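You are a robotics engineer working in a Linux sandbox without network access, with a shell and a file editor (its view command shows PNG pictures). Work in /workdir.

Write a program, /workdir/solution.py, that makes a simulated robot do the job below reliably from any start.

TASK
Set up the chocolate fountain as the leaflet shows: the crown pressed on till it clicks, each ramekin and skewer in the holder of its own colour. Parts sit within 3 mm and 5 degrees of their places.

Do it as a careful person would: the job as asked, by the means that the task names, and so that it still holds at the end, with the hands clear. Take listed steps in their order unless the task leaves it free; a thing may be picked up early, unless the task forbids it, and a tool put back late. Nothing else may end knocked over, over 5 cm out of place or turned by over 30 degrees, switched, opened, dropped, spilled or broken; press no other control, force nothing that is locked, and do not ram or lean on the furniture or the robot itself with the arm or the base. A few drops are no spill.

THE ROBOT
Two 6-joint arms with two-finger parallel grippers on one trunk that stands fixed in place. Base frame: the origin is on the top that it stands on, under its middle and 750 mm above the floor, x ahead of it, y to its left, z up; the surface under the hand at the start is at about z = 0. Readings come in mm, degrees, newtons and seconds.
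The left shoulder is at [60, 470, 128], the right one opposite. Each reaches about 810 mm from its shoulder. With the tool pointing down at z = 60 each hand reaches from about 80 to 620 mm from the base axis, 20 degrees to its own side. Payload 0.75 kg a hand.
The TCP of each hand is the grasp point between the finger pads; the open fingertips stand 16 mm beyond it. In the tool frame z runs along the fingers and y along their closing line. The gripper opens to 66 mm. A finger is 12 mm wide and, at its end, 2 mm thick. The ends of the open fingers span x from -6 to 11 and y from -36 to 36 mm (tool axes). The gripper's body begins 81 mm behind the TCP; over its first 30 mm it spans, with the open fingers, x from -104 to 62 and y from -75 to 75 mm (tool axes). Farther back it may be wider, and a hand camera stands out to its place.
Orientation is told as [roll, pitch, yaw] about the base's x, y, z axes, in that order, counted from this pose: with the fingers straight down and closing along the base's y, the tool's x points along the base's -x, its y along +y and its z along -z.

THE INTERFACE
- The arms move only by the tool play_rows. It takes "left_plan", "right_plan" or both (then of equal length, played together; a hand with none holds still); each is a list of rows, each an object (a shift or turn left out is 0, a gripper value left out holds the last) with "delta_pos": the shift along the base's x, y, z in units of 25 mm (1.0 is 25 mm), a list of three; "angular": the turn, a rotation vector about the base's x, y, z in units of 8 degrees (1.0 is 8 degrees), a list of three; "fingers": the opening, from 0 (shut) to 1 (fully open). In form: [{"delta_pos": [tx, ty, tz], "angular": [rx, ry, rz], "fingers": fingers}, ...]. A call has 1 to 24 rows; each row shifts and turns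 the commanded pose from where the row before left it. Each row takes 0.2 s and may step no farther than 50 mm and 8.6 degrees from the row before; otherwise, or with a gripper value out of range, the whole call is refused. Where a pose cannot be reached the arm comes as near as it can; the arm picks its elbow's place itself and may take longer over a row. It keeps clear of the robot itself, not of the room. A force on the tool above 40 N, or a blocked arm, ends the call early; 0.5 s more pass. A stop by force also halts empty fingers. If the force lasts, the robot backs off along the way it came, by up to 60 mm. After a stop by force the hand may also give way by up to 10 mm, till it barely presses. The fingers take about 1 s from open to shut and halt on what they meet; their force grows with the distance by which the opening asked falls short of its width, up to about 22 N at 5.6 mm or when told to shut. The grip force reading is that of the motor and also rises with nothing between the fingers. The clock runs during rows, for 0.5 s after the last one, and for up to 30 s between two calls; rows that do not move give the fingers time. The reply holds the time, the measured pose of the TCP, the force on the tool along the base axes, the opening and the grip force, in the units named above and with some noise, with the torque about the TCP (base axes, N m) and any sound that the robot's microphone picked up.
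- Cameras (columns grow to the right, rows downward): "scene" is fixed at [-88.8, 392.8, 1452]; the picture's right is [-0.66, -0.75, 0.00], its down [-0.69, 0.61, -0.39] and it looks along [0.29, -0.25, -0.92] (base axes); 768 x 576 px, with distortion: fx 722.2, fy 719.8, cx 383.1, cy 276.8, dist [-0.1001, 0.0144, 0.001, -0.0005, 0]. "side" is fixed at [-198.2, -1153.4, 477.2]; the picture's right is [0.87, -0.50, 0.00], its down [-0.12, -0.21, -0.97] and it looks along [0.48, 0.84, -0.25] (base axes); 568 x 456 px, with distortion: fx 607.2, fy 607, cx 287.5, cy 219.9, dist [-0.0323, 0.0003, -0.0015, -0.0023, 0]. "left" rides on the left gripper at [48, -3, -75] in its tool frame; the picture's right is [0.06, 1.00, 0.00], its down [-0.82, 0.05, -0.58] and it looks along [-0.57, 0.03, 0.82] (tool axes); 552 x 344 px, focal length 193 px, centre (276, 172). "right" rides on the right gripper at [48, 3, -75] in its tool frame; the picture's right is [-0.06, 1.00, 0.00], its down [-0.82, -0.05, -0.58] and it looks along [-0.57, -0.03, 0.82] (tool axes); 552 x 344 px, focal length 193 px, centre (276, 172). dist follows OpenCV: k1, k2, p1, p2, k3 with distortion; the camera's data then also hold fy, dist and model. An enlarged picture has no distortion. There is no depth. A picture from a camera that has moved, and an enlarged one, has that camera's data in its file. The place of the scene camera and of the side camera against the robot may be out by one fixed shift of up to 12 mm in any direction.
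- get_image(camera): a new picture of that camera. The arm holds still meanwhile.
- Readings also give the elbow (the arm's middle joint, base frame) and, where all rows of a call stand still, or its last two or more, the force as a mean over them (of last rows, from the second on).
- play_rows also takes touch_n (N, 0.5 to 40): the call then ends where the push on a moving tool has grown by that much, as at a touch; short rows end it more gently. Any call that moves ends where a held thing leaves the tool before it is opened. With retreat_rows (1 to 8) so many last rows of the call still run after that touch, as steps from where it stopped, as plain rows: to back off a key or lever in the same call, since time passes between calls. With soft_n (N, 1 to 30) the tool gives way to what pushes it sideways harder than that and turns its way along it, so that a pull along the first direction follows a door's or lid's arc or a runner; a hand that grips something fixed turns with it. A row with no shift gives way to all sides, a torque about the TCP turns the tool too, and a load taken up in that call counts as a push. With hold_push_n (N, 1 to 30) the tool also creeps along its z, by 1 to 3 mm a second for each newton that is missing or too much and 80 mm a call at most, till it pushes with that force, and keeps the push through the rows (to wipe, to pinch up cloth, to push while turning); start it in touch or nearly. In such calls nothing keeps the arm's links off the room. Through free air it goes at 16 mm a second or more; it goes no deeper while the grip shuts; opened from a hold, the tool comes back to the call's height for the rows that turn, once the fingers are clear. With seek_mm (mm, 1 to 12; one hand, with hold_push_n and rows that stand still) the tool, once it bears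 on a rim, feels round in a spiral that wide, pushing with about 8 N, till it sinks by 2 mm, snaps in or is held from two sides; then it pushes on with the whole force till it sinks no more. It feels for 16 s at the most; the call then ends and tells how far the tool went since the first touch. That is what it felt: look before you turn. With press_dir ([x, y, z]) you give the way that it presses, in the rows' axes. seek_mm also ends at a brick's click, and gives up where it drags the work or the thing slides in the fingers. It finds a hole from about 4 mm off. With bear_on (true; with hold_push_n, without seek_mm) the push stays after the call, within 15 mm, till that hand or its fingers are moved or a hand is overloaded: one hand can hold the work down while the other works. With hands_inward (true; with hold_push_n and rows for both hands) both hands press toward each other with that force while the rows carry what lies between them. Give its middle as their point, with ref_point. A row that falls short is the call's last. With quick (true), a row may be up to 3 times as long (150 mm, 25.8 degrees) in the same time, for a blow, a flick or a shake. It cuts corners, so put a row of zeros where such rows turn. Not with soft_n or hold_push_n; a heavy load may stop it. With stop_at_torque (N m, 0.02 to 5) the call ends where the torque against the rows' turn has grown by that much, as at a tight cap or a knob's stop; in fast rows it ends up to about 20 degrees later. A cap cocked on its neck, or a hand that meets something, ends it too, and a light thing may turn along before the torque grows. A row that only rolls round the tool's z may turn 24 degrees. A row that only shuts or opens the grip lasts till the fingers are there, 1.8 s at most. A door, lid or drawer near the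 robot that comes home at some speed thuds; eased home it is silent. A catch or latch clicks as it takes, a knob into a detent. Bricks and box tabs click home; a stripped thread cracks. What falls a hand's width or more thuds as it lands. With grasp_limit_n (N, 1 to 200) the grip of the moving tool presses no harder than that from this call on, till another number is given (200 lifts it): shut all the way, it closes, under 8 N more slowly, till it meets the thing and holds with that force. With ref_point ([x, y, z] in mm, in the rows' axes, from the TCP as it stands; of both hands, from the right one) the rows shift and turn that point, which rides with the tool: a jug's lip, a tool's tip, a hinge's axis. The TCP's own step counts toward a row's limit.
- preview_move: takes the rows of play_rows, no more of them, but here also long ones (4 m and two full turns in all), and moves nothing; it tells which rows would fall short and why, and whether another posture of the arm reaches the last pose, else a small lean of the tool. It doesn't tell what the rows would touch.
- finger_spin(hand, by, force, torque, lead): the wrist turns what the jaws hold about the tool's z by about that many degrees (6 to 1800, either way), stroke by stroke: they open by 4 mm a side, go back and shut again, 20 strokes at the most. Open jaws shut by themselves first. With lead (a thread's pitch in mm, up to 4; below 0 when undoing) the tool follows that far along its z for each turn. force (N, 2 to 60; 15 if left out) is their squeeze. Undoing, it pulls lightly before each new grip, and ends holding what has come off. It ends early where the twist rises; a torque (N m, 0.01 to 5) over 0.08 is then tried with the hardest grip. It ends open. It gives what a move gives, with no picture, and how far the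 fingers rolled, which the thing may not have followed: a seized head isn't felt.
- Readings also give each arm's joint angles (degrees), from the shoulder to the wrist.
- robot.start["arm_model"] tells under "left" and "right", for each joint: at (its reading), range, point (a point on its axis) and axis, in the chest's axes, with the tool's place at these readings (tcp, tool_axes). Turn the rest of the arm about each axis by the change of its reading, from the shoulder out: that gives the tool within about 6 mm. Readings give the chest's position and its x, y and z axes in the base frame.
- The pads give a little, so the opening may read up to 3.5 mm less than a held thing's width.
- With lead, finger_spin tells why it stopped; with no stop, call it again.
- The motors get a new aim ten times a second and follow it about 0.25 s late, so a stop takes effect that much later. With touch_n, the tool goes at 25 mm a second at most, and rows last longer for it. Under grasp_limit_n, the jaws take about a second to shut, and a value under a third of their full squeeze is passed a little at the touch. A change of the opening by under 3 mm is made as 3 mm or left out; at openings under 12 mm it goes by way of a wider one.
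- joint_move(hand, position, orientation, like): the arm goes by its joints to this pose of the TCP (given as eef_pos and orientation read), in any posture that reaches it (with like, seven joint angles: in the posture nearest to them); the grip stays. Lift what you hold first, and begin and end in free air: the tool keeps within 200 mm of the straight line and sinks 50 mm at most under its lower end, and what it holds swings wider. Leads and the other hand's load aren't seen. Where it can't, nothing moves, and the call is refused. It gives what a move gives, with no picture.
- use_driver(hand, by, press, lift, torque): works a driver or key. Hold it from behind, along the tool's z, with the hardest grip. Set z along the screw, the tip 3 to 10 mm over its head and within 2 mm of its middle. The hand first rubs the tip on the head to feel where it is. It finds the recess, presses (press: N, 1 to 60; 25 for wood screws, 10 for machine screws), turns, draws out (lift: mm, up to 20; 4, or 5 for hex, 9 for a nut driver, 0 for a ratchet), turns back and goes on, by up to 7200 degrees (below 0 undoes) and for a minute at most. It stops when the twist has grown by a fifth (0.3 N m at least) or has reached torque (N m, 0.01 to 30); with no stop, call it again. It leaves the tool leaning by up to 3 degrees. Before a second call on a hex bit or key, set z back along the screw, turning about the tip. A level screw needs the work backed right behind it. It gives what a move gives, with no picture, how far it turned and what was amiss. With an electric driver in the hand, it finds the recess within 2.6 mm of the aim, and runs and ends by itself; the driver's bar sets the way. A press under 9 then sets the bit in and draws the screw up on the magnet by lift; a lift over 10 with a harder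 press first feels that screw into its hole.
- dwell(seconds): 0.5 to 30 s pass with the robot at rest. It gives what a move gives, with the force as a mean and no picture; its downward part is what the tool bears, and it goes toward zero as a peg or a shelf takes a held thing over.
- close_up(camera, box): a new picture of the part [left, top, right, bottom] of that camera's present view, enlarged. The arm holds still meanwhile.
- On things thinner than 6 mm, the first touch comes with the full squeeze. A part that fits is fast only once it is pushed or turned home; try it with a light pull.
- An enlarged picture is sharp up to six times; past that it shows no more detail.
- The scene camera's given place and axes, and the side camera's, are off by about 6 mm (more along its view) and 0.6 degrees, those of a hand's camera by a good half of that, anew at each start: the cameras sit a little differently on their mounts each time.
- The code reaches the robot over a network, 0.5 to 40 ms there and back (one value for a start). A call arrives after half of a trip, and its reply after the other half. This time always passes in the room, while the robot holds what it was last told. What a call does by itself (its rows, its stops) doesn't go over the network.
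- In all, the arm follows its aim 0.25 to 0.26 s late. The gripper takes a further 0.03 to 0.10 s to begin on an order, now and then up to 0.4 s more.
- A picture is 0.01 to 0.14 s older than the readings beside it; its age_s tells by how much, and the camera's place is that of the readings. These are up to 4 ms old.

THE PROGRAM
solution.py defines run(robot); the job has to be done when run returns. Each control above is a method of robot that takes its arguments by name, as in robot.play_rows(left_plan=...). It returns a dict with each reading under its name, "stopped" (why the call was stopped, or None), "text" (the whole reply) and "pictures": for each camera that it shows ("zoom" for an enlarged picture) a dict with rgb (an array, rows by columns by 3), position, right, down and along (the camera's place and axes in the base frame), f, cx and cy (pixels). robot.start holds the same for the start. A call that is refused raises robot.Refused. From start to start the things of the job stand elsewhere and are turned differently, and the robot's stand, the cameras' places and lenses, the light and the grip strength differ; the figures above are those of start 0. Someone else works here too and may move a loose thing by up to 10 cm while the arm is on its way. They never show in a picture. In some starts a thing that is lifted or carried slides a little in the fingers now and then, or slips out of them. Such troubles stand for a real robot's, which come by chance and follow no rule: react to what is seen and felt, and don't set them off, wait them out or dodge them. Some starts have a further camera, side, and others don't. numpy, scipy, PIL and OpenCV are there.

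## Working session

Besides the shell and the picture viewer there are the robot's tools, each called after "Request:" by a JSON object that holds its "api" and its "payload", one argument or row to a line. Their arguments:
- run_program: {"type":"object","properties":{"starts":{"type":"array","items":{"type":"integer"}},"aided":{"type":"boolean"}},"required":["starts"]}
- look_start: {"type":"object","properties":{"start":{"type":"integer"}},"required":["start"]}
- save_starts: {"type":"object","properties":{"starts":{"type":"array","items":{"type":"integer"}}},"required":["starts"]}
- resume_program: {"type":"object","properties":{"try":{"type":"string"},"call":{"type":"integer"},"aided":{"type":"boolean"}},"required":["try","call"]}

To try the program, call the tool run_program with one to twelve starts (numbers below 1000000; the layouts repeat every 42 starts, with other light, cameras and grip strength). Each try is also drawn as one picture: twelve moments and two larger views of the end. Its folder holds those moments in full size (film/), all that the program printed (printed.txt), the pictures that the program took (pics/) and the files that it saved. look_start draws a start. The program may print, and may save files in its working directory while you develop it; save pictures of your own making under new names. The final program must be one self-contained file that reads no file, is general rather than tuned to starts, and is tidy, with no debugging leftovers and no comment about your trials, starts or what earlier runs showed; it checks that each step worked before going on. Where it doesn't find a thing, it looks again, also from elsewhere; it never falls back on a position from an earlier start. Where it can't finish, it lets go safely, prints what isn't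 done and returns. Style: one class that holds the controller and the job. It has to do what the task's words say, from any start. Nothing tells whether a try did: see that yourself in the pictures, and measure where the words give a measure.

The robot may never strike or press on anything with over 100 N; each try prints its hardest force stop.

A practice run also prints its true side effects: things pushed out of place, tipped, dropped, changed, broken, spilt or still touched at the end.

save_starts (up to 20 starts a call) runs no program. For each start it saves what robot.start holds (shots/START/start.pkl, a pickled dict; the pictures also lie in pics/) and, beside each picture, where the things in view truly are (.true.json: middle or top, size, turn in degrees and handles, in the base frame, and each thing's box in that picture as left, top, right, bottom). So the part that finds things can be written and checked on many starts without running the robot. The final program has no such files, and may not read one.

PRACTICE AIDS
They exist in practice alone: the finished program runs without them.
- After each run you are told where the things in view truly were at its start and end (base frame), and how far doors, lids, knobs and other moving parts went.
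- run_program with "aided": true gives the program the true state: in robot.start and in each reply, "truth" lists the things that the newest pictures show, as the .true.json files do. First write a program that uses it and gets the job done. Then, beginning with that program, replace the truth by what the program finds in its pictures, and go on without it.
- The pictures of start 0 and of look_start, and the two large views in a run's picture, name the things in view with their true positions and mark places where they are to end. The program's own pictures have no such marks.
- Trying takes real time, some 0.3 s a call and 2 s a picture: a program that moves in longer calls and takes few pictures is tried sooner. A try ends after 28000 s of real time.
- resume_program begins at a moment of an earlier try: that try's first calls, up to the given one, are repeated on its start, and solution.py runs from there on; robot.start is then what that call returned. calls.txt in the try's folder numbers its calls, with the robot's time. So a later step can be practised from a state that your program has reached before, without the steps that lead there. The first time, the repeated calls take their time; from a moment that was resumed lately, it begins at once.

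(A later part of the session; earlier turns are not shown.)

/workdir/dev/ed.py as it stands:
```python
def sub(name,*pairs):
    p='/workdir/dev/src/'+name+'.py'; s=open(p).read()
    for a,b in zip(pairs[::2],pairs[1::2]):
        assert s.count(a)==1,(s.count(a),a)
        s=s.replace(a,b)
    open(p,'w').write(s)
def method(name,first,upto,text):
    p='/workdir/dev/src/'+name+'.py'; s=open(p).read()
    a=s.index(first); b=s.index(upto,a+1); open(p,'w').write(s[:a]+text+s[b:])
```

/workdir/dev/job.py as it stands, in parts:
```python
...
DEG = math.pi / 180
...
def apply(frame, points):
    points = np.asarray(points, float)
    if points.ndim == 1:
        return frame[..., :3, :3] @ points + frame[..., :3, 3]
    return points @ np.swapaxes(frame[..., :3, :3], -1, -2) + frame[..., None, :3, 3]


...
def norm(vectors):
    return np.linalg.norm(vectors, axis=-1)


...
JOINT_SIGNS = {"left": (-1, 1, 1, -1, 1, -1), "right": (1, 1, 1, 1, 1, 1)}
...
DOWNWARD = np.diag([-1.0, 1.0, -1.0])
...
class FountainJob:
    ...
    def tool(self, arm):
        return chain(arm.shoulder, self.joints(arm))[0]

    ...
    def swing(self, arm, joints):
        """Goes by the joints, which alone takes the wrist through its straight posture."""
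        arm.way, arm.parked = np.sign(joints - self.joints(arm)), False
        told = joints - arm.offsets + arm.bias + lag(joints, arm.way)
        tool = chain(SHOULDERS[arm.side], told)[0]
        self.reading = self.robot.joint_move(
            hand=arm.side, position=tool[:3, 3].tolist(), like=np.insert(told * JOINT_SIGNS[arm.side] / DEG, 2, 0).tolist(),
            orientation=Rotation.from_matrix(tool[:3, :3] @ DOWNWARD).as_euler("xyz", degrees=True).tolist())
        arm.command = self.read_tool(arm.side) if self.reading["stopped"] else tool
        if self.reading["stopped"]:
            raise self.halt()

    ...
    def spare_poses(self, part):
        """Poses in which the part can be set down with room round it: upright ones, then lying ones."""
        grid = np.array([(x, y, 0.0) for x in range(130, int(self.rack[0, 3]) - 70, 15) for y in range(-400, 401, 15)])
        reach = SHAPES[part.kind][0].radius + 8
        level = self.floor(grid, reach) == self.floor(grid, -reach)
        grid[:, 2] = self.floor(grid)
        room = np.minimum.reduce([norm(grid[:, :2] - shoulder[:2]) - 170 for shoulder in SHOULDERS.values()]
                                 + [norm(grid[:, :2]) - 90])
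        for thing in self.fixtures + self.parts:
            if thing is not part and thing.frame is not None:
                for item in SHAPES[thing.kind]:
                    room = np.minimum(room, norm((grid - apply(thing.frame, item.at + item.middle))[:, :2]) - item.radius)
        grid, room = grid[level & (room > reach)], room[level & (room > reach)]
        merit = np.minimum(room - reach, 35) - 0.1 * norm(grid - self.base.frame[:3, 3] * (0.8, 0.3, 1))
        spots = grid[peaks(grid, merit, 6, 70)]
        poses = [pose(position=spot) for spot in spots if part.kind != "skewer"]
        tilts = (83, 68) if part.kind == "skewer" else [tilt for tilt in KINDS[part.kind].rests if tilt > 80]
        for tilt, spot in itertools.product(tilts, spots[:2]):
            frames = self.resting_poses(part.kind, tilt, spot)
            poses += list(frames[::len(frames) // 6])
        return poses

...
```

```bash
cd /workdir/dev; cat > /tmp/e1.py <<'EOF'
from ed import *
sub('d_job', '''        self.reading = self.robot.joint_move(
            hand=arm.side, position=tool[:3, 3].tolist(), like=np.insert(told * JOINT_SIGNS[arm.side] / DEG, 2, 0).tolist(),
            orientation=Rotation.from_matrix(tool[:3, :3] @ DOWNWARD).as_euler("xyz", degrees=True).tolist())
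''', '''        self.reading = self.robot.joint_move(
            hand=arm.side, position=tool[:3, 3].tolist(),
            orientation=Rotation.from_matrix(tool[:3, :3] @ DOWNWARD).as_euler("xyz", degrees=True).tolist(),
            like=np.insert(told * JOINT_SIGNS[arm.side] / DEG, 2, 0).tolist())
''', '''                    room = np.minimum(room, norm((grid - apply(thing.frame, item.at + item.middle))[:, :2]) - item.radius)
''', '''                    centre = apply(thing.frame, item.at + item.middle)
                    room = np.minimum(room, norm((grid - centre)[:, :2]) - item.radius)
''')
EOF
PYTHONPATH=. python /tmp/e1.py; ./mk.sh; awk 'length > 120 {print FILENAME": "FNR": "length}' job.py; cp -r src src_v4; cp job.py ../solution.py; cat src/b_vision.py; cat harness.py | head -120
```

```text
# ---------------------------------------------------------------- fitting shapes to pictures

def solid_edges(item, eye, gap):
    """Points on a solid's creases and outline as seen from eye, their directions and weights."""
    eye, profile = eye - item.at, item.profile
    away, bearing = max(norm(eye[:2]), 1e-6), math.atan2(eye[1], eye[0])
    found = [(np.zeros((0, 3)), np.zeros((0, 3)), 0)]
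    for i, (r, z, crease, wall) in enumerate(profile):
        rounded = 0 < i < len(profile) - 1 and wall and profile[i - 1, 3]
        if r and (crease or rounded):
            points = circle(r, z, int(np.clip(2 * np.pi * r / gap, 10, 150)), 0.37 * i)
            if not crease:
                outward = points[:, :2] @ eye[:2] / r - r
                before, after = (dz * outward - dr * (eye[2] - z)
                                 for dr, dz in np.diff(profile[i - 1:i + 2, :2], axis=0))
                points = points[before * after < 0]
            found.append((points, points[:, [1, 0, 2]] * (-1, 1, 0), crease or wall))
        if wall:
            dr, dz = profile[i + 1, :2] - (r, z)
            cosine = (r - dr / dz * (z - eye[2])) / away
            count = max(1, round(math.hypot(dr, dz) / gap))
            along = (np.arange(count)[:, None] + 0.5) / count
            for side in (-1, 1) if abs(cosine) < 1 else ():
                degrees = (bearing + side * math.acos(cosine)) / DEG
                direction = polar(dr, degrees, dz)
                found.append((polar(r, degrees, z) + along * direction, np.tile(direction, (count, 1)), wall))
    if item.name == "auger":
        angle = np.arange(0, (FLIGHT.high - FLIGHT.low) / FLIGHT.pitch * 2 * np.pi, gap / FLIGHT.radius)
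        x, y, rise = FLIGHT.radius * np.cos(angle), FLIGHT.radius * np.sin(angle), FLIGHT.pitch / (2 * np.pi)
        for drop, weight in ((0, 1), (FLIGHT.thickness, 0.5)):
            found.append((np.c_[x, y, FLIGHT.low + rise * angle - drop], np.c_[-y, x, 0 * x + rise], weight))
    points, directions, weights = zip(*found)
    return (np.concatenate(points) + item.at, np.concatenate(directions),
            np.repeat(weights, [len(p) for p in points]))


def hidden(bodies, eye, points):
    """Which of the points the bodies, each a shape and its pose, hide from eye."""
    out = np.zeros(len(points), bool)
    length = norm(eye - points)
    rays = (eye - points) / length[:, None]
    for shape, frame in bodies:
        for item in shape:
            offset = points - apply(frame, item.at + item.middle)
            nearest = np.clip(-(offset * rays).sum(1), 0, length)
            near = np.flatnonzero(~out & (norm(offset + nearest[:, None] * rays) < item.radius))
            if not len(near):
                continue
            start, ray = offset[near] @ frame[:3, :3] + item.middle, rays[near] @ frame[:3, :3]
            r, z = item.profile[:-1, :2].T
            dr, dz = np.diff(item.profile[:, :2], axis=0).T
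            dz = np.where(abs(dz) < 1e-2, 1e-2, dz)
            u, v = r + dr / dz * (start[:, 2:] - z), dr / dz * ray[:, 2:]
            a = (ray[:, :2] ** 2).sum(1)[:, None] - v * v + 1e-12
            b = (start[:, :2] * ray[:, :2]).sum(1)[:, None] - u * v
            square = b * b - a * ((start[:, :2] ** 2).sum(1)[:, None] - u * u)
            for sign in (-1, 1):
                reach = (sign * np.sqrt(abs(square)) - b) / a
                share = (start[:, 2:] + reach * ray[:, 2:] - z) / dz
                out[near] |= ((square > 1e-6) & (reach > 1) & (reach < length[near, None])
                              & (share >= 0) & (share <= 1)).any(1)
    return out


def camera_pose(picture):
    left, _, right = np.linalg.svd(np.stack([picture[k] for k in ("right", "down", "along")], 1))
    return pose(left @ right, picture["position"])


def make_view(picture, frame, lens=1.0):
    """A picture without distortion, with its camera's pose and its edges' strength and direction."""
    image = picture["rgb"].astype(np.float32)
    level = cv2.GaussianBlur(image.mean(2), (0, 0), 6) + 25
    mean = image.mean(2, keepdims=True)
    vivid = cv2.GaussianBlur(2 * image - mean, (0, 0), 1.2)
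    gx, gy = cv2.Sobel(vivid, cv2.CV_32F, 1, 0) / 8, cv2.Sobel(vivid, cv2.CV_32F, 0, 1) / 8
    xx, xy, yy = (cv2.GaussianBlur(np.einsum("ijk,ijk->ij", a, b) / 3, (0, 0), 0.8)
                  for a, b in ((gx, gx), (gx, gy), (gy, gy)))
    strength, angle = np.sqrt(np.hypot(xx - yy, 2 * xy)) / level, np.arctan2(2 * xy, xx - yy) / 2
    y, x = np.indices(strength.shape, np.float32)
    crest = np.all([strength >= cv2.remap(strength, x + side * np.cos(angle), y + side * np.sin(angle),
                                          cv2.INTER_LINEAR) for side in (-1, 1)], 0)
    noise = max(4 * float(np.median(strength)), 0.008)
    return Record(frame=frame, focal=picture["f"] * lens, size=np.array(image.shape[1::-1]), rgb=picture["rgb"],
                  centre=np.array([picture["cx"], picture["cy"]]) - 0.5, level=level, noise=noise,
                  smooth=cv2.GaussianBlur(2 * image - mean, (0, 0), 0.8), angle=angle, maps={},
                  ridge=crest * strength ** 2 / (strength ** 2 + noise ** 2), mask=np.zeros(level.shape, np.uint8))


def pixels(view, points):
    """Where points given in the camera's frame show."""
    return points[..., :2] * (view.focal / np.maximum(points[..., 2:], 1)) + view.centre.astype(points.dtype)


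def in_picture(view, points):
    """Which of the points, given in the camera's frame, fall on an unmasked part of the picture."""
    where = pixels(view, points)
    x, y = np.clip(where, 0, view.size - 1).astype(int).T
    return (where > 3).all(1) & (where < view.size - 4).all(1) & (view.mask[y, x] == 0)


def edge_maps(view, spread):
    """For twelve directions: whether such an edge lies within spread pixels, less the clutter."""
    if spread not in view.maps:
        kernel = cv2.getStructuringElement(cv2.MORPH_ELLIPSE, (2 * spread + 1,) * 2)
        maps = np.zeros((12,) + view.ridge.shape, np.int8)
        rows, columns = np.nonzero(view.ridge * (view.mask == 0))
        for k in range(12):
            off = abs((view.angle[rows, columns] - k * np.pi / 12 + np.pi / 2) % np.pi - np.pi / 2)
            edges = np.zeros(view.ridge.shape, np.uint8)
            edges[rows, columns] = 100 * view.ridge[rows, columns] * np.clip(1.6 - off / 0.2, 0, 1)
            near = cv2.GaussianBlur(cv2.dilate(edges, kernel), (0, 0), 0.7 * spread)
            maps[k] = near - np.float32(0.6) * cv2.blur(near, (25 + 3 * spread,) * 2)
        view.maps[spread] = maps
    return view.maps[spread]


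def visible_edges(view, bodies, others=(), gap=7, most=600, cropped=True):
    """Points of the bodies' visible edges about gap pixels apart, in the camera's frame."""
    eye, found = view.frame[:3, 3], []
    for shape, frame in bodies:
        local = apply(inverse(frame), eye)
        for item in shape:
            points, directions, weights = solid_edges(
                item, local, gap * norm(local - item.at - item.middle) / view.focal)
            found.append((apply(frame, points), directions @ frame[:3, :3].T, weights))
    world, directions, weights = (np.concatenate(x) for x in zip(*found))
    points = (world - eye) @ view.frame[:3, :3]
    keep = np.flatnonzero(points[:, 2] > 15)
    if cropped:
        keep = keep[in_picture(view, points[keep])]
    keep = keep[~hidden(list(bodies) + list(others), eye, world[keep])]
    if len(keep) > most:
        keep = keep[np.linspace(0, len(keep) - 1, most).astype(int)]
    normals = np.cross(points[keep], directions[keep] @ view.frame[:3, :3])
    return Record(points=points[keep], normals=normals / (norm(normals[:, :2])[:, None] + 1e-9),
                  weights=weights[keep], world=world[keep])


def sensitivity(view, edges, centre):
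    """Pixels by which each edge moves across itself per shift, turn about centre and focal change."""
    across = edges.normals * (view.focal / edges.points[:, 2:])
    world = across @ view.frame[:3, :3].T
    return np.c_[world, np.cross(edges.world - centre, world), (across * edges.points)[:, :2].sum(1)]


def edge_support(view, edges, points, spread):
    """How well each set of moved edge points lies on edges of the picture."""
    direction = np.rint(np.arctan2(edges.normals[:, 1], edges.normals[:, 0]) * 12 / np.pi).astype(np.int32) % 12
    where = (pixels(view, points) + 0.5).astype(np.int32)
    x, y = where[..., 0], where[..., 1]
    width, height = (int(n) for n in view.size)
    found = edge_maps(view, spread).take((direction * height + y) * width + x, mode="clip")
    found *= (x >= 0) & (x < width) & (y >= 0) & (y < height)
    return found @ (edges.weights / edges.weights.sum() / 100).astype(np.float32)


def peaks(places, scores, count, apart):
    """Indices of the best scores whose places lie apart."""
    scores, chosen = scores.copy(), []
    while len(chosen) < count and scores.max(initial=-np.inf) > -np.inf:
        chosen.append(scores.argmax())
        scores[norm(places - places[chosen[-1]]) < apart] = -np.inf
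    return chosen


def coarse_motions(view, edges, centre, doubt):
    """The few motions within the doubt that best lay the edges on those of the picture."""
    rng = np.random.default_rng(0)
    root = np.linalg.cholesky(doubt)
    moves = sensitivity(view, edges, centre)[:, :6] @ root
    power, axes = np.linalg.eigh(moves.T @ moves / len(moves))
    width, root = np.sqrt(np.maximum(power, 1e-9)), root @ axes
    spreads = [s for s in (12, 6, 3, 2) if s <= max(3, width.max() / 1.5)]
    to_camera, arms = inverse(view.frame), (edges.world - centre).astype(np.float32)

    def rate(guesses, spread):
        motions = guesses @ root.T
        rotations = np.swapaxes(to_camera[:3, :3] @ from_vector(motions[:, 3:]), 1, 2).astype(np.float32)
        points = arms @ rotations + apply(to_camera, centre + motions[:, :3]).astype(np.float32)[:, None]
        return edge_support(view, edges, points, spread) - 0.004 * (guesses ** 2).sum(1)

    count = int(np.clip(30 * np.prod(np.maximum(2 * width / spreads[0], 1)), 500, 8000))
    guesses = rng.normal(size=(count, 6)) * np.where(width > spreads[0], 1.1, 0.5)
    guesses[0] = 0
    guesses = guesses[peaks(guesses * width, rate(guesses, spreads[0]), 20, spreads[0])]
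    for spread in spreads:
        for shrink in (1, 0.7, 0.5):
            steps = rng.normal(size=(len(guesses), 36, 6)) * np.minimum(spread * shrink / width, 0.5)
            steps[:, 0] = 0
            scores = rate((guesses[:, None] + steps).reshape(-1, 6), spread).reshape(len(guesses), -1)
            guesses = guesses + steps[np.arange(len(guesses)), scores.argmax(1)]
        guesses = guesses[peaks(guesses * width, scores.max(1), max(4, len(guesses) // 2), spread / 2)]
    return guesses[:3] @ root.T


def crossings(view, edges, reach):
    """Offsets and strengths of the five strongest picture edges across each edge point."""
    where, across = pixels(view, edges.points), edges.normals[:, :2]
    offsets = np.arange(-reach - 1, reach + 1.01, 0.5)
    colours = 0
    for aside in (-2, 0, 2):
        line = (where + aside * across[:, ::-1] * (-1, 1))[:, None] + offsets[:, None] * across[:, None]
        colours = colours + cv2.remap(view.smooth, line.astype(np.float32), None, cv2.INTER_LINEAR,
                                      borderMode=cv2.BORDER_REPLICATE) / 3
    slope = np.sqrt(((colours[:, 2:] - colours[:, :-2]) ** 2).mean(2))
    slope /= view.level[where[:, 1].astype(int), where[:, 0].astype(int), None]
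    before, here, after = slope[:, :-2], slope[:, 1:-1], slope[:, 2:]
    crest = (here > before) & (here >= after)
    offsets = offsets[2:-2] + 0.25 * crest * (before - after) / np.minimum(before - 2 * here + after, -1e-9)
    strengths = crest * here ** 2 / (here ** 2 + view.noise ** 2)
    best = np.argsort(-strengths, 1)[:, :5]
    return np.take_along_axis(offsets, best, 1), np.take_along_axis(strengths, best, 1)


def evidence(edges, hits):
    """The share of edges found, with those across the main direction counting as much as those along it.

    Straight grain or the board's edge can pass for a part seen from its side, but not by this measure.
    """
    normals, weights = edges.normals[:, :2], edges.weights
    across = abs(normals @ np.linalg.eigh(normals.T @ normals)[1][:, -1]) < 0.8
    return float(np.mean([hits[some] @ weights[some] / (weights[some].sum() + 0.5) for some in (across, ~across)]))


def refine(view, bodies, others, centre, prior, motion):
    """Robust least squares on the edges' offsets, from a motion that is nearly right."""
    motion = np.r_[motion, 0.0]
    for widths in ((3, 2), (1.2, 0.8)):
        move = twist(motion, centre)
        edges = visible_edges(view, [(shape, move @ frame) for shape, frame in bodies], others)
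        if len(edges.points) < 12:
            return Record(move=np.eye(4), motion=motion, score=0.0, merit=0.0, evidence=0.0, edges=edges)
        moves = sensitivity(view, edges, centre + motion[:3])
        offsets, strengths = crossings(view, edges, int(2.5 * widths[0] + 2))
        offsets, step = offsets - moves[:, 6:] * motion[6], np.zeros(7)
        for width in np.repeat(widths, 4):
            likely = strengths * np.exp(-0.5 * ((offsets - (moves @ step)[:, None]) / width) ** 2)
            total = likely.sum(1) + 1e-9
            weights = 0.3 * edges.weights * total / (total + 0.25) / width ** 2
            knowledge = moves.T @ (moves * weights[:, None]) + prior
            step = np.linalg.solve(knowledge, moves.T @ (weights * (likely * offsets).sum(1) / total) - prior @ motion)
        motion = np.r_[motion[:3] + step[:3], to_vector(from_vector(step[3:6]) @ from_vector(motion[3:6])),
                       motion[6] + step[6]]
    hits = (strengths * np.exp(-0.5 * (offsets - (moves @ step)[:, None]) ** 2)).max(1)
    score = float(hits @ edges.weights / edges.weights.sum())
    return Record(move=twist(motion, centre), motion=motion, doubt=inverse(knowledge), edges=edges, score=score,
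                  merit=score - 0.003 * motion @ prior @ motion, evidence=min(score, evidence(edges, hits) + 0.05))


def locate(view, bodies, centre, doubt, others=(), lens_doubt=1e-5):
    """The rigid move that lays the bodies on the picture; score is the share of edges found."""
    prior = np.diag(np.r_[np.zeros(6), lens_doubt ** -2])
    prior[:6, :6] = inverse(doubt)
    edges = visible_edges(view, bodies, others, gap=9, most=200)
    starts = coarse_motions(view, edges, centre, doubt) if len(edges.points) >= 10 else [np.zeros(6)]
    return max((refine(view, bodies, others, centre, prior, start) for start in starts), key=lambda fit: fit.merit)


def doubt_of(frame, shift, tilt, spin=0.1):
    """Covariance of a pose: shift in mm along the base's axes, tilt and spin of its axis in degrees."""
    doubt = np.diag(np.r_[np.ones(3) * shift, np.zeros(3)] ** 2)
    doubt[3:, 3:] = frame[:3, :3] @ np.diag(np.radians([tilt, tilt, spin]) ** 2) @ frame[:3, :3].T
    return doubt


def scan(view, shape, frames, half, step, count=3):
    """Slides the shape in each of the poses over a square; gives the best scores and poses for each."""
    ticks = np.arange(-half, half + step / 2, step)
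    grid = np.array([(x, y, 0) for x in ticks for y in ticks], float)
    slides, found = (grid @ view.frame[:3, :3]).astype(np.float32), []
    for frame in frames:
        edges = visible_edges(view, [(shape, frame)], gap=6, most=80 if len(shape) == 1 else 200, cropped=False)
        if len(edges.points) >= 12:
            spread = max(2, round(0.55 * step * view.focal / edges.points[:, 2].mean()))
            scores = edge_support(view, edges, edges.points.astype(np.float32) + slides[:, None], spread)
            found += [(scores[k], shifted(frame, grid[k])) for k in peaks(grid, scores, count, 30)]
    return found


def odd_spots(plans):
    """Oddness and place of spots with rare colours; each plan is a view, a grid 2 mm fine and its free points."""
    counts, sorted_plans, found = np.zeros((48, 48, 48)), [], []
    for view, grid, free in plans:
        where = pixels(view, apply(inverse(view.frame), grid)).astype(np.float32)
        covered = cv2.remap(view.mask, where, None, cv2.INTER_NEAREST, borderValue=1) | ~free
        logs = np.log(cv2.remap(cv2.GaussianBlur(view.rgb, (0, 0), 1.5), where, None, cv2.INTER_LINEAR) + 12.0)
        cells = np.clip(logs @ [[20, 0, 1.3], [-20, 14, 1.3], [0, -14, 1.3]] + (24, 24, 0), 0, 47).astype(int)
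        free = cv2.dilate(covered, np.ones((5, 5))) == 0
        np.add.at(counts, tuple(cells[free].T), 1)
        sorted_plans.append((grid, free, cells))
    shares = gaussian_filter(counts, 0.8) / max(counts.sum(), 1)
    for grid, free, cells in sorted_plans:
        oddness = cv2.GaussianBlur(free / (1 + (shares[tuple(np.moveaxis(cells, -1, 0))] / 0.0008) ** 2), (0, 0), 6)
        summits = (oddness == cv2.dilate(oddness, np.ones((15, 15)))) & (oddness > 0.1)
        found += [(oddness[i, j], grid[i, j]) for i, j in np.argwhere(summits[12:-12, 12:-12]) + 12]
    places, strengths = (np.array([spot[k] for spot in found]) for k in (1, 0))
    return [found[k] for k in peaks(places, strengths, 14, 30)]


def changes(before, after):
    """For each pixel of two views from one place, how surely a thing has come or gone; shadows count little."""
    first, second = (np.log(cv2.GaussianBlur(view.rgb.astype(np.float32), (0, 0), 1) + 20) for view in (before, after))
    step = second - first - np.median(second - first, (0, 1))
    grey = step.mean(2)
    strength = 2 * norm(step - grey[..., None]) + abs(grey - cv2.GaussianBlur(grey, (0, 0), 3)) + 0.2 * abs(grey)
    return np.clip(strength / max(4 * np.median(strength), 0.1) - 0.7, 0, 1) * ((before.mask | after.mask) == 0)


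def changed_share(before, after, points):
    """The share of those points that both views show that lie on changes; 1 if they show hardly any."""
    local = apply(inverse(after.frame), points)
    x, y = pixels(after, local[in_picture(before, local) & in_picture(after, local)]).astype(int).T
    return cv2.dilate(changes(before, after), np.ones((7, 7)))[y, x].mean() if len(x) > 0.3 * len(points) else 1


def cover(view, points):
    """Masks the convex hull of points given in the camera's frame."""
    corners = np.clip(pixels(view, points), -5000, 5000).astype(np.int32)
    cv2.fillConvexPoly(view.mask, cv2.convexHull(corners), 1)


def shaft_end(view, frame):
    """Where, along the axis of a skewer at frame, its tip really shows; None if that isn't plain."""
    local, heights = inverse(view.frame) @ frame, np.arange(45, -32, -0.5)
    side = np.cross(local[:3, 2], local[:3, 3])
    across = np.arange(-5, 5.1, 0.5)[:, None] * side / norm(side)
    where = pixels(view, apply(local, heights[:, None] * UP)[:, None] + across).astype(np.float32)
    strip = cv2.blur(cv2.remap(view.smooth, where, None, cv2.INTER_LINEAR), (1, 5))
    slope = norm(strip[:, 2:] - strip[:, :-2]) / (abs(strip).mean((1, 2)) + 25)[:, None]
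    beside = np.minimum(slope[:, :3].mean(1), slope[:, -3:].mean(1))
    contrast = np.sort(slope[:, 4:-4], 1)[:, -6:].mean(1) - 1.5 * beside
    gain = np.cumsum(np.clip(contrast / max(np.percentile(contrast[:50], 40), 0.02), 0, 0.6) - 0.3)
    gaps = np.flatnonzero(np.maximum.accumulate(gain) - gain > 1.2)
    if len(gaps) and heights[gaps[0]] < 25 and (where[gaps[0]] > 0).all() and (where[gaps[0]] < view.size).all():
        return heights[gain[:gaps[0]].argmax()] + 2.3
    return None


def colour_at(view, points, bodies):
    """Median chromaticity of those points that are in sight."""
    local = apply(inverse(view.frame), points)
    clear = in_picture(view, local) & ~hidden(bodies, view.frame[:3, 3], points)
    x, y = np.rint(pixels(view, local[clear])).astype(int).T
    rgb = view.rgb[y, x] + 1.0
    return np.median(rgb / rgb.sum(1, keepdims=True), 0) if len(rgb) else np.full(3, 1 / 3)


def likeness(colours, wanted):
    """How well two sets of colours pair off, from 0 to 1, whatever their cast and strength."""
    colours, wanted = colours - colours.mean(0), wanted - wanted.mean(0)
    products, sizes = colours @ wanted.T, (norm(colours.ravel()), norm(wanted.ravel()))
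    return products[linear_sum_assignment(-products)].sum() / (sizes[1] * max(sizes[0], 0.7 * sizes[1]))

"""Development wrapper: records calls, logs steps and draws every fit."""
import sys,os,time,pickle,traceback,copy
import numpy as np, cv2
cv2.setNumThreads(1)
import job as J, dbg
LOG=None; N=[0]; T0=time.time(); REC=[]
def log(*a): print('%4d'%N[0],*a,file=LOG,flush=True)
class Tap:
    def __init__(s,robot): s.robot=robot; s.start=robot.start; s.Refused=robot.Refused
    def __getattr__(s,name):
        def call(**kw):
            r=getattr(s.robot,name)(**kw); N[0]+=1
            keep={k:v for k,v in r.items() if k!='pictures'}
            if r.get('pictures'): keep['pictures']={k:{**p,'rgb':cv2.imencode('.jpg',p['rgb'],[1,97,cv2.IMWRITE_JPEG_SAMPLING_FACTOR,cv2.IMWRITE_JPEG_SAMPLING_FACTOR_444])[1]} for k,p in r['pictures'].items()}
            pickle.dump((name,kw,keep),s.f); s.f.flush()
            if r.get('stopped'): log('STOP',r['stopped'])
            for k in r:
                if 'out of reach' in k: log('STOP short',r[k])
            for line in r.get('text','').splitlines():
                if 'sound' in line.lower() or 'heard' in line.lower() or 'note' in line.lower(): log('HEARD',line[:200])
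            return r
        return call
def tilt(F): return np.degrees(np.arccos(np.clip(F[2,2],-1,1)))
def fmt(F): return 'None' if F is None else '%s t%.1f'%(F[:3,3].round(1),tilt(F))
FITS=[]
def shot(view,bodies,others,label):
    im=dbg.overlay(view,bodies,others,size=400); cv2.putText(im,'%d %s'%(N[0],label),(4,16),0,.5,(0,255,255),1,cv2.LINE_AA)
    cv2.imwrite('fits/%04d_%d.jpg'%(N[0],len([f for f in FITS if f==N[0]])),im[...,::-1]); FITS.append(N[0])
def wrap(name,after=None,before=None):
    old=getattr(J.FountainJob,name)
    def new(s,*a,**k):
        b=before(s,*a,**k) if before else None
        r=old(s,*a,**k)
        if after: after(s,r,b,*a,**k)
        return r
    setattr(J.FountainJob,name,new)
LAST={}
oldloc=J.locate
def locate(view,bodies,centre,doubt,others=(),**k):
    f=oldloc(view,bodies,centre,doubt,others,**k); LAST.update(view=view,bodies=bodies,fit=f,others=others)
    who=sys._getframe(1).f_code.co_name
    if who not in('fit_part','fit_rack','find_base','<listcomp>'):
        log('   locate',who,bodies[0][0][0].name,'score %.2f n %d'%(f.score,len(f.edges.points)),f.motion[:3].round(1),np.degrees(f.motion[3:6]).round(2),'sd',np.sqrt(np.diag(f.doubt))[:3] if f.score else '')
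        shot(view,[(s,f.move@F) for s,F in bodies],others,'%s %.2f'%(who,f.score))
    return f
J.locate=locate
def a_fit(s,r,b,view,part,frame,shift,tl):
    who=sys._getframe(2).f_code.co_name; name=part.kind
    if who in('<listcomp>','search','<genexpr>','fit_lying','fit_upright','rate_rack'): return
    if who=='review' and r.score>.55: return
    if who=='look_closer': who=sys._getframe(3).f_code.co_name
    log('   fit',who,view.camera,name,'%.2f n%d'%(r.score,len(r.edges.points)),fmt(r.frame),'moved',(J.middle(name,r.frame)-J.middle(name,frame)).round(1),'%.1fdeg'%np.degrees(J.angle_between(r.frame[:3,2],frame[:3,2])))
    shot(view,[(J.SHAPES[name],r.frame)],s.others([part]),'%s %.2f'%(name,r.score))
wrap('fit_part',a_fit)
def state(s): return {k:v for k,v in s.__dict__.items() if k not in('robot','troubles')}
def dump(s,tag): pickle.dump(state(s),open('state_%s.pkl'%tag,'wb'))
def a_cal(s,r,b):
    for a in s.arms.values(): log('CAL',a.side,np.degrees(a.offsets),a.home-J.SHOULDERS[a.side],a.mount[:3,3]-a.told_mount[:3,3],'%.4f'%a.lens)
    log('CAL base',fmt(s.base.frame),'%.0fs'%(time.time()-T0))
wrap('calibrate',a_cal)
def a_survey(s,r,b):
    log('SURVEY rack',fmt(s.rack),'%.0fs'%(time.time()-T0))
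    for p in s.parts: log('  ',p.kind,None if p.frame is None else (J.middle(p.kind,p.frame).round(0),round(float(tilt(p.frame)))),p.colour if p.kind in('ramekin','skewer') else '',p.holder)
wrap('survey',a_survey)
def b_inst(s,part): log('INSTALL',part.kind,fmt(part.frame),'%.0fs'%(time.time()-T0)); dump(s,'%04d'%N[0])
wrap('install',None,b_inst)
oldcs=J.FountainJob.check_seated
def cs(s,part):
    off=J.inverse(s.seat(part))@part.frame if part.frame is not None else None; r=oldcs(s,part)
    if off is None or J.norm(off[:3,3])<40: log('DONE' if r else 'NOT SEATED',part.kind,fmt(off))
    return r
J.FountainJob.check_seated=cs
def pl(r): return (r.arm.side,r.lean,round(float(r.cost),1)) if r.cost<np.inf else None
def a_plan(s,r,b,part,*a,**k):
    if sys._getframe(2).f_code.co_name not in('plan_relay','plan_passing'): log('  plan',pl(r),'%.1fs'%(time.time()-b))
wrap('plan',a_plan,lambda s,*a,**k: time.time())
wrap('plan_relay',lambda s,r,b,*a: log('  RELAY',pl(r),fmt(getattr(r,'spot',None)),'%.1fs'%(time.time()-b)),lambda s,*a,**k: time.time())
def a_settle(s,r,b,arm,goal,point,*a): log('  settle',N[0]-b,(J.apply(s.tool(arm),point)-J.apply(goal,point)).round(1))
wrap('settle',a_settle,lambda s,*a:N[0])
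wrap('set_fingers',lambda s,r,b,arm,o: log('  grip',o,'->',r) if o==0 else 0)
def a_press(s,r,b,arm,height,aside=0,stir=0): log('  stir' if stir else '  push','to %.0f h %.1f'%(height,r),'off',(J.apply(s.tool(arm),arm.hold[:3,3])-s.seat(arm.part)[:3,3])[:2].round(1),'F',s.reading[arm.side+'_ft_force'])
wrap('press',a_press)
def attempt(s,step,*a):
    try: step(*a)
    except s.troubles as t:
        s.last_trouble=str(t); log('TROUBLE',repr(t),'<',' '.join(f.name for f in traceback.extract_tb(t.__traceback__) if f.name not in('new','attempt')))
        if not isinstance(t,RuntimeError): log(traceback.format_exc())
        dump(s,'%04dt'%N[0]); return False
    return True
J.FountainJob.attempt=attempt
wrap('lose',None,lambda s,p: log('LOST',p.kind,fmt(p.frame))) if 0 else None
oldlose=J.FountainJob.lose
J.FountainJob.lose=staticmethod(lambda p: (log('LOST',p.kind,fmt(p.frame)),oldlose(p))[1])
wrap('find_again',lambda s,r,b,p: log('FOUND',p.kind,fmt(p.frame),p.holder))
wrap('travel',lambda s,r,b,arm,goal: log('  travel',arm.side,np.degrees(goal).round(),'err',(s.tool(arm)[:3,3]-J.chain(arm.shoulder,goal)[0][:3,3]).round(1)))
wrap('swing',lambda s,r,b,arm,goal: log('  swing',arm.side,np.degrees(goal).round(),np.degrees(s.joints(arm)).round()))
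oldend=J.shaft_end
def shaft_end(view,frame):
    e=oldend(view,frame); log('  tip',e); F=J.inverse(view.frame)@frame
    z=np.arange(90,-42,-.33); side=np.cross(F[:3,2],F[:3,3]); side/=J.norm(side)
    im=cv2.remap(view.rgb,J.pixels(view,J.apply(F,z[:,None]*J.UP)[:,None]+np.arange(-9,9.1,.3)[:,None]*side).astype(np.float32),None,cv2.INTER_LINEAR)[...,::-1].copy()
    if e is not None: k=int((92.3-e)/.33); im[k,:18]=im[k,-18:]=(0,255,0)
    cv2.putText(im,'%d'%N[0],(2,12),0,.4,(255,255,255)); cv2.putText(im,'%.0f'%e if e is not None else '-',(2,30),0,.4,(255,255,255)); cv2.imwrite('fits/tip%04d.png'%N[0],im)
    return e
J.shaft_end=shaft_end
wrap('is_genuine',lambda s,r,b,p,f: 0 if r or f.score<.5 else log('  not genuine',p.kind,'%.2f'%f.score,fmt(f.frame),'new %.2f'%s.newness(p,f.frame) if p.backdrop else ''))
def a_note(s,r,b,p,f):
    if p.kind!='skewer' or s.holder_colours and p.last_seen is not None:
        log('  note',p.kind,'%.2f ev %.2f'%(f.score,f.evidence),fmt(p.frame),'slid',(p.frame[2,3]-f.frame[2,3]).round(),'new %.2f'%s.newness(p,f.frame) if p.backdrop else '')
        if tilt(f.frame)>5 or p.last_seen is not None: shot(f.view,[(J.SHAPES[p.kind],f.frame)],s.others([p]),'note %s %.2f'%(p.kind,f.score))
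wrap('note',a_note)
wrap('oddities',lambda s,r,b,t: log('  odd',[o[:2].astype(int).tolist() for o in r]))
oldnov=J.FountainJob.novelties
def novelties(s,p):
    r=list(oldnov(s,p)); log('  new',[o.astype(int).tolist() for o in r]); dump(s,'%04dn'%N[0])
    cv2.imwrite('fits/%04d_9.jpg'%N[0],np.clip(s.last_glance.rgb[...,::-1]*.7+J.changes(p.backdrop.view,s.last_glance)[...,None]*(0,200,0),0,255).astype(np.uint8))
    return r
J.FountainJob.novelties=novelties
wrap('rate_rack',lambda s,r,b,v,f: log('  rack %.2f'%r[0],fmt(r[1])))
wrap('plan_passing',lambda s,r,b,*a: log('  PASS',pl(r)))
```

Request:
{"api": "run_program", "payload": {
  "starts": [53,56,57,58,60,63]
}}

```text
start 53: the program ran to its end; ended at 771 s after 588 calls; force stops 0; side effects: none; picture: runs/025_start53/film.png
truly, at the start (base frame, mm): fountain base middle [347.0, -29.0, 54.0], turned -90.0 degrees; fountain basin middle [406.0, 208.0, 32.0], turned -90.0 degrees; auger middle [447.0, 343.0, 95.0], turned -90.0 degrees; fountain tower middle [360.0, -229.0, 77.0], turned -90.0 degrees; large tier middle [309.0, 372.0, 27.0], turned -76.0 degrees; medium tier middle [255.0, 183.0, 25.0], turned -90.0 degrees; small tier middle [360.0, -317.0, 24.0], turned -90.0 degrees; strawberry ramekin middle [195.0, -237.0, 34.0], turned -98.0 degrees; sponge ramekin middle [268.0, -312.0, 34.0], turned -90.0 degrees; marshmallow ramekin middle [231.0, -418.0, 34.0], turned -25.0 degrees; dipping skewer middle [455.0, -243.0, 88.0], turned -90.0 degrees; dipping skewer middle [452.0, -402.0, 88.0], turned -90.0 degrees; dipping skewer middle [452.0, -324.0, 88.0], turned -90.0 degrees; dipping skewer middle [455.0, -208.0, 88.0], turned -90.0 degrees; dipping skewer middle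 [456.0, -362.0, 88.0], turned -90.0 degrees; dipping skewer middle [455.0, -286.0, 88.0], turned -90.0 degrees
truly, at the end (base frame, mm): fountain base middle [347.0, -29.0, 54.0], turned -90.0 degrees; fountain basin middle [347.0, -27.0, 98.0], turned -110.0 degrees; auger middle [347.0, -28.0, 153.0], turned -137.0 degrees; fountain tower middle [347.0, -27.0, 147.0], turned -62.0 degrees; large tier middle [347.0, -26.0, 136.0], turned -135.0 degrees; medium tier middle [347.0, -27.0, 165.0], turned -100.0 degrees; small tier middle [347.0, -27.0, 191.0], turned -60.0 degrees; strawberry ramekin middle [272.0, 45.0, 46.0], turned -48.0 degrees; sponge ramekin middle [243.0, -29.0, 46.0], turned -80.0 degrees; marshmallow ramekin middle [272.0, -101.0, 46.0], turned 45.0 degrees; dipping skewer middle [358.0, 92.0, 88.0], turned 21.0 degrees; dipping skewer middle [400.0, 78.0, 88.0], turned 43.0 degrees; dipping skewer middle [433.0, 57.0, 88.0], turned 21.0 degrees; dipping skewer middle [433.0, -113.0, 88.0], turned -130.0 degrees; dipping skewer middle [400.0, -139.0, 88.0], turned -59.0 degrees; dipping skewer middle [354.0, -146.0, 88.0], turned -99.0 degrees
The fountain is set up.

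start 56: the program ran to its end; ended at 775 s after 584 calls; force stops 0; side effects: none; picture: runs/025_start56/film.png
truly, at the start (base frame, mm): fountain base middle [397.0, 21.0, 54.0], turned -90.0 degrees; fountain basin middle [456.0, 258.0, 32.0], turned -90.0 degrees; auger middle [497.0, 393.0, 95.0], turned -90.0 degrees; fountain tower middle [410.0, -179.0, 77.0], turned -90.0 degrees; large tier middle [274.0, 371.0, 27.0], turned 168.0 degrees; medium tier middle [289.0, 238.0, 25.0], turned 1.0 degrees; small tier middle [410.0, -267.0, 24.0], turned -90.0 degrees; strawberry ramekin middle [326.0, -196.0, 34.0], turned -104.0 degrees; sponge ramekin middle [265.0, -382.0, 34.0], turned -65.0 degrees; marshmallow ramekin middle [247.0, -230.0, 34.0], turned 0.0 degrees; dipping skewer middle [505.0, -194.0, 88.0], turned -90.0 degrees; dipping skewer middle [502.0, -352.0, 88.0], turned -90.0 degrees; dipping skewer middle [502.0, -274.0, 88.0], turned -90.0 degrees; dipping skewer middle [505.0, -158.0, 88.0], turned -90.0 degrees; dipping skewer middle [506.0, -312.0, 88.0], turned -90.0 degrees; dipping skewer middle [505.0, -236.0, 88.0], turned -90.0 degrees
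truly, at the end (base frame, mm): fountain base middle [397.0, 21.0, 54.0], turned -90.0 degrees; fountain basin middle [398.0, 20.0, 98.0], turned -110.0 degrees; auger middle [398.0, 21.0, 153.0], turned -128.0 degrees; fountain tower middle [399.0, 20.0, 147.0], turned 28.0 degrees; large tier middle [399.0, 19.0, 136.0], turned 140.0 degrees; medium tier middle [399.0, 19.0, 165.0], turned 20.0 degrees; small tier middle [399.0, 20.0, 191.0], turned -91.0 degrees; strawberry ramekin middle [322.0, 94.0, 46.0], turned -145.0 degrees; sponge ramekin middle [292.0, 21.0, 46.0], turned -34.0 degrees; marshmallow ramekin middle [322.0, -52.0, 46.0], turned 10.0 degrees; dipping skewer middle [404.0, 139.0, 88.0], turned 25.0 degrees; dipping skewer middle [449.0, 128.0, 88.0], turned 35.0 degrees; dipping skewer middle [485.0, 102.0, 88.0], turned 40.0 degrees; dipping skewer middle [482.0, -61.0, 88.0], turned -120.0 degrees; dipping skewer middle [447.0, -89.0, 88.0], turned -70.0 degrees; dipping skewer middle [405.0, -100.0, 88.0], turned -100.0 degrees
The fountain is set up.

start 57: the program ran to its end; ended at 979 s after 729 calls; force stops 0; side effects: none; picture: runs/025_start57/film.png
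truly, at the start (base frame, mm): fountain base middle [347.0, 71.0, 54.0], turned -90.0 degrees; fountain basin middle [406.0, 308.0, 32.0], turned -90.0 degrees; auger middle [447.0, 443.0, 95.0], turned -90.0 degrees; fountain tower middle [360.0, -129.0, 77.0], turned -90.0 degrees; large tier middle [218.0, 433.0, 27.0], turned 11.0 degrees; medium tier middle [259.0, 294.0, 25.0], turned 5.0 degrees; small tier middle [360.0, -217.0, 24.0], turned -90.0 degrees; strawberry ramekin middle [280.0, -136.0, 34.0], turned 5.0 degrees; sponge ramekin middle [149.0, -298.0, 27.0], turned 97.0 degrees; marshmallow ramekin middle [232.0, -211.0, 34.0], turned -3.0 degrees; dipping skewer middle [455.0, -143.0, 88.0], turned -90.0 degrees; dipping skewer middle [452.0, -302.0, 88.0], turned -90.0 degrees; dipping skewer middle [452.0, -224.0, 88.0], turned -90.0 degrees; dipping skewer middle [455.0, -108.0, 88.0], turned -90.0 degrees; dipping skewer middle [456.0, -261.0, 88.0], turned -90.0 degrees; dipping skewer middle [455.0, -186.0, 88.0], turned -90.0 degrees
truly, at the end (base frame, mm): fountain base middle [347.0, 71.0, 54.0], turned -90.0 degrees; fountain basin middle [348.0, 72.0, 98.0], turned -120.0 degrees; auger middle [347.0, 71.0, 153.0], turned -135.0 degrees; fountain tower middle [348.0, 72.0, 147.0], turned -83.0 degrees; large tier middle [348.0, 72.0, 136.0], turned -173.0 degrees; medium tier middle [348.0, 72.0, 165.0], turned -2.0 degrees; small tier middle [348.0, 72.0, 191.0], turned -3.0 degrees; strawberry ramekin middle [272.0, 144.0, 46.0], turned 14.0 degrees; sponge ramekin middle [242.0, 70.0, 46.0], turned -70.0 degrees; marshmallow ramekin middle [272.0, -2.0, 46.0], turned 25.0 degrees; dipping skewer middle [356.0, 188.0, 88.0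], turned 23.0 degrees; dipping skewer middle [400.0, 179.0, 88.0], turned 29.0 degrees; dipping skewer middle [436.0, 152.0, 88.0], turned 41.0 degrees; dipping skewer middle [435.0, -15.0, 88.0], turned -128.0 degrees; dipping skewer middle [397.0, -38.0, 88.0], turned -68.0 degrees; dipping skewer middle [355.0, -46.0, 88.0], turned 27.0 degrees
The fountain is set up.

start 58: the program ran to its end; ended at 879 s after 668 calls; force stops 0; side effects: none; picture: runs/025_start58/film.png
truly, at the start (base frame, mm): fountain base middle [347.0, 71.0, 54.0], turned -90.0 degrees; fountain basin middle [406.0, 308.0, 32.0], turned -90.0 degrees; auger middle [447.0, 443.0, 95.0], turned -90.0 degrees; fountain tower middle [360.0, -129.0, 77.0], turned -90.0 degrees; large tier middle [287.0, 494.0, 26.0], turned 106.0 degrees; medium tier middle [268.0, 292.0, 25.0], turned -96.0 degrees; small tier middle [359.0, -292.0, 24.0], turned -78.0 degrees; strawberry ramekin middle [147.0, -321.0, 27.0], turned 82.0 degrees; sponge ramekin middle [232.0, -214.0, 34.0], turned 36.0 degrees; marshmallow ramekin middle [243.0, -119.0, 34.0], turned 133.0 degrees; dipping skewer middle [455.0, -143.0, 88.0], turned -90.0 degrees; dipping skewer middle [452.0, -302.0, 88.0], turned -90.0 degrees; dipping skewer middle [452.0, -224.0, 88.0], turned -90.0 degrees; dipping skewer middle [455.0, -108.0, 88.0], turned -90.0 degrees; dipping skewer middle [456.0, -261.0, 88.0], turned -90.0 degrees; dipping skewer middle [455.0, -186.0, 88.0], turned -90.0 degrees
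truly, at the end (base frame, mm): fountain base middle [347.0, 71.0, 54.0], turned -90.0 degrees; fountain basin middle [346.0, 70.0, 98.0], turned -110.0 degrees; auger middle [347.0, 71.0, 153.0], turned -136.0 degrees; fountain tower middle [346.0, 70.0, 147.0], turned -84.0 degrees; large tier middle [346.0, 70.0, 136.0], turned 24.0 degrees; medium tier middle [346.0, 69.0, 165.0], turned -107.0 degrees; small tier middle [346.0, 69.0, 191.0], turned -109.0 degrees; strawberry ramekin middle [271.0, 143.0, 46.0], turned 119.0 degrees; sponge ramekin middle [242.0, 72.0, 46.0], turned 25.0 degrees; marshmallow ramekin middle [272.0, -1.0, 46.0], turned 143.0 degrees; dipping skewer middle [354.0, 190.0, 88.0], turned 31.0 degrees; dipping skewer middle [396.0, 182.0, 88.0], turned 30.0 degrees; dipping skewer middle [431.0, 156.0, 88.0], turned 40.0 degrees; dipping skewer middle [433.0, -15.0, 88.0], turned -121.0 degrees; dipping skewer middle [396.0, -35.0, 88.0], turned -19.0 degrees; dipping skewer middle [359.0, -49.0, 88.0], turned -100.0 degrees
The fountain is set up.

start 60: the program ran to its end; ended at 892 s after 646 calls; force stops 0; side effects: none; picture: runs/025_start60/film.png
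truly, at the start (base frame, mm): fountain base middle [347.0, 71.0, 54.0], turned -90.0 degrees; fountain basin middle [406.0, 308.0, 32.0], turned -90.0 degrees; auger middle [447.0, 443.0, 95.0], turned -90.0 degrees; fountain tower middle [360.0, -129.0, 77.0], turned -90.0 degrees; large tier middle [312.0, 503.0, 24.0], turned 134.0 degrees; medium tier middle [195.0, 324.0, 25.0], turned 48.0 degrees; small tier middle [345.0, -247.0, 24.0], turned -162.0 degrees; strawberry ramekin middle [288.0, -341.0, 34.0], turned 54.0 degrees; sponge ramekin middle [202.0, -143.0, 34.0], turned 114.0 degrees; marshmallow ramekin middle [157.0, -329.0, 27.0], turned -87.0 degrees; dipping skewer middle [455.0, -144.0, 88.0], turned -90.0 degrees; dipping skewer middle [452.0, -302.0, 88.0], turned -90.0 degrees; dipping skewer middle [452.0, -224.0, 88.0], turned -90.0 degrees; dipping skewer middle [455.0, -108.0, 88.0], turned -90.0 degrees; dipping skewer middle [456.0, -262.0, 88.0], turned -90.0 degrees; dipping skewer middle [455.0, -186.0, 88.0], turned -90.0 degrees
truly, at the end (base frame, mm): fountain base middle [347.0, 71.0, 54.0], turned -90.0 degrees; fountain basin middle [347.0, 71.0, 98.0], turned -119.0 degrees; auger middle [347.0, 71.0, 153.0], turned -134.0 degrees; fountain tower middle [347.0, 71.0, 147.0], turned -94.0 degrees; large tier middle [346.0, 71.0, 136.0], turned 53.0 degrees; medium tier middle [347.0, 71.0, 165.0], turned 50.0 degrees; small tier middle [347.0, 71.0, 191.0], turned -173.0 degrees; strawberry ramekin middle [271.0, 145.0, 46.0], turned 24.0 degrees; sponge ramekin middle [242.0, 71.0, 46.0], turned 94.0 degrees; marshmallow ramekin middle [271.0, -2.0, 46.0], turned 50.0 degrees; dipping skewer middle [355.0, 194.0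, 88.0], turned 29.0 degrees; dipping skewer middle [397.0, 182.0, 88.0], turned 28.0 degrees; dipping skewer middle [432.0, 157.0, 88.0], turned 40.0 degrees; dipping skewer middle [436.0, -12.0, 88.0], turned -120.0 degrees; dipping skewer middle [400.0, -37.0, 88.0], turned -70.0 degrees; dipping skewer middle [358.0, -50.0, 88.0], turned -100.0 degrees
The fountain is set up.

start 63: the program ran to its end; ended at 832 s after 610 calls; force stops 0; side effects: none; picture: runs/025_start63/film.png
truly, at the start (base frame, mm): fountain base middle [382.0, 35.0, 54.0], turned -89.0 degrees; fountain basin middle [437.0, 273.0, 32.0], turned -89.0 degrees; auger middle [475.0, 409.0, 95.0], turned -89.0 degrees; fountain tower middle [390.0, -171.0, 77.0], turned -45.0 degrees; large tier middle [261.0, 445.0, 24.0], turned 100.0 degrees; medium tier middle [295.0, 262.0, 25.0], turned -172.0 degrees; small tier middle [401.0, -252.0, 24.0], turned -89.0 degrees; strawberry ramekin middle [252.0, -190.0, 34.0], turned -30.0 degrees; sponge ramekin middle [195.0, -345.0, 27.0], turned -89.0 degrees; marshmallow ramekin middle [318.0, -375.0, 34.0], turned 57.0 degrees; dipping skewer middle [494.0, -177.0, 88.0], turned -89.0 degrees; dipping skewer middle [494.0, -336.0, 88.0], turned -89.0 degrees; dipping skewer middle [493.0, -258.0, 88.0], turned -89.0 degrees; dipping skewer middle [493.0, -142.0, 88.0], turned -89.0 degrees; dipping skewer middle [498.0, -295.0, 88.0], turned -89.0 degrees; dipping skewer middle [495.0, -220.0, 88.0], turned -89.0 degrees
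truly, at the end (base frame, mm): fountain base middle [383.0, 35.0, 54.0], turned -89.0 degrees; fountain basin middle [384.0, 35.0, 98.0], turned -107.0 degrees; auger middle [383.0, 35.0, 153.0], turned -127.0 degrees; fountain tower middle [384.0, 35.0, 147.0], turned -18.0 degrees; large tier middle [384.0, 35.0, 136.0], turned -35.0 degrees; medium tier middle [385.0, 35.0, 165.0], turned -179.0 degrees; small tier middle [384.0, 35.0, 191.0], turned -27.0 degrees; strawberry ramekin middle [306.0, 106.0, 46.0], turned 10.0 degrees; sponge ramekin middle [278.0, 34.0, 46.0], turned -149.0 degrees; marshmallow ramekin middle [309.0, -39.0, 46.0], turned 99.0 degrees; dipping skewer middle [386.0, 155.0, 88.0], turned 16.0 degrees; dipping skewer middle [432.0, 143.0, 88.0], turned 30.0 degrees; dipping skewer middle [464.0, 120.0, 88.0], turned 42.0 degrees; dipping skewer middle [470.0, -48.0, 88.0], turned -119.0 degrees; dipping skewer middle [434.0, -74.0, 88.0], turned -69.0 degrees; dipping skewer middle [390.0, -83.0, 88.0], turned -98.0 degrees
The fountain is set up.
```

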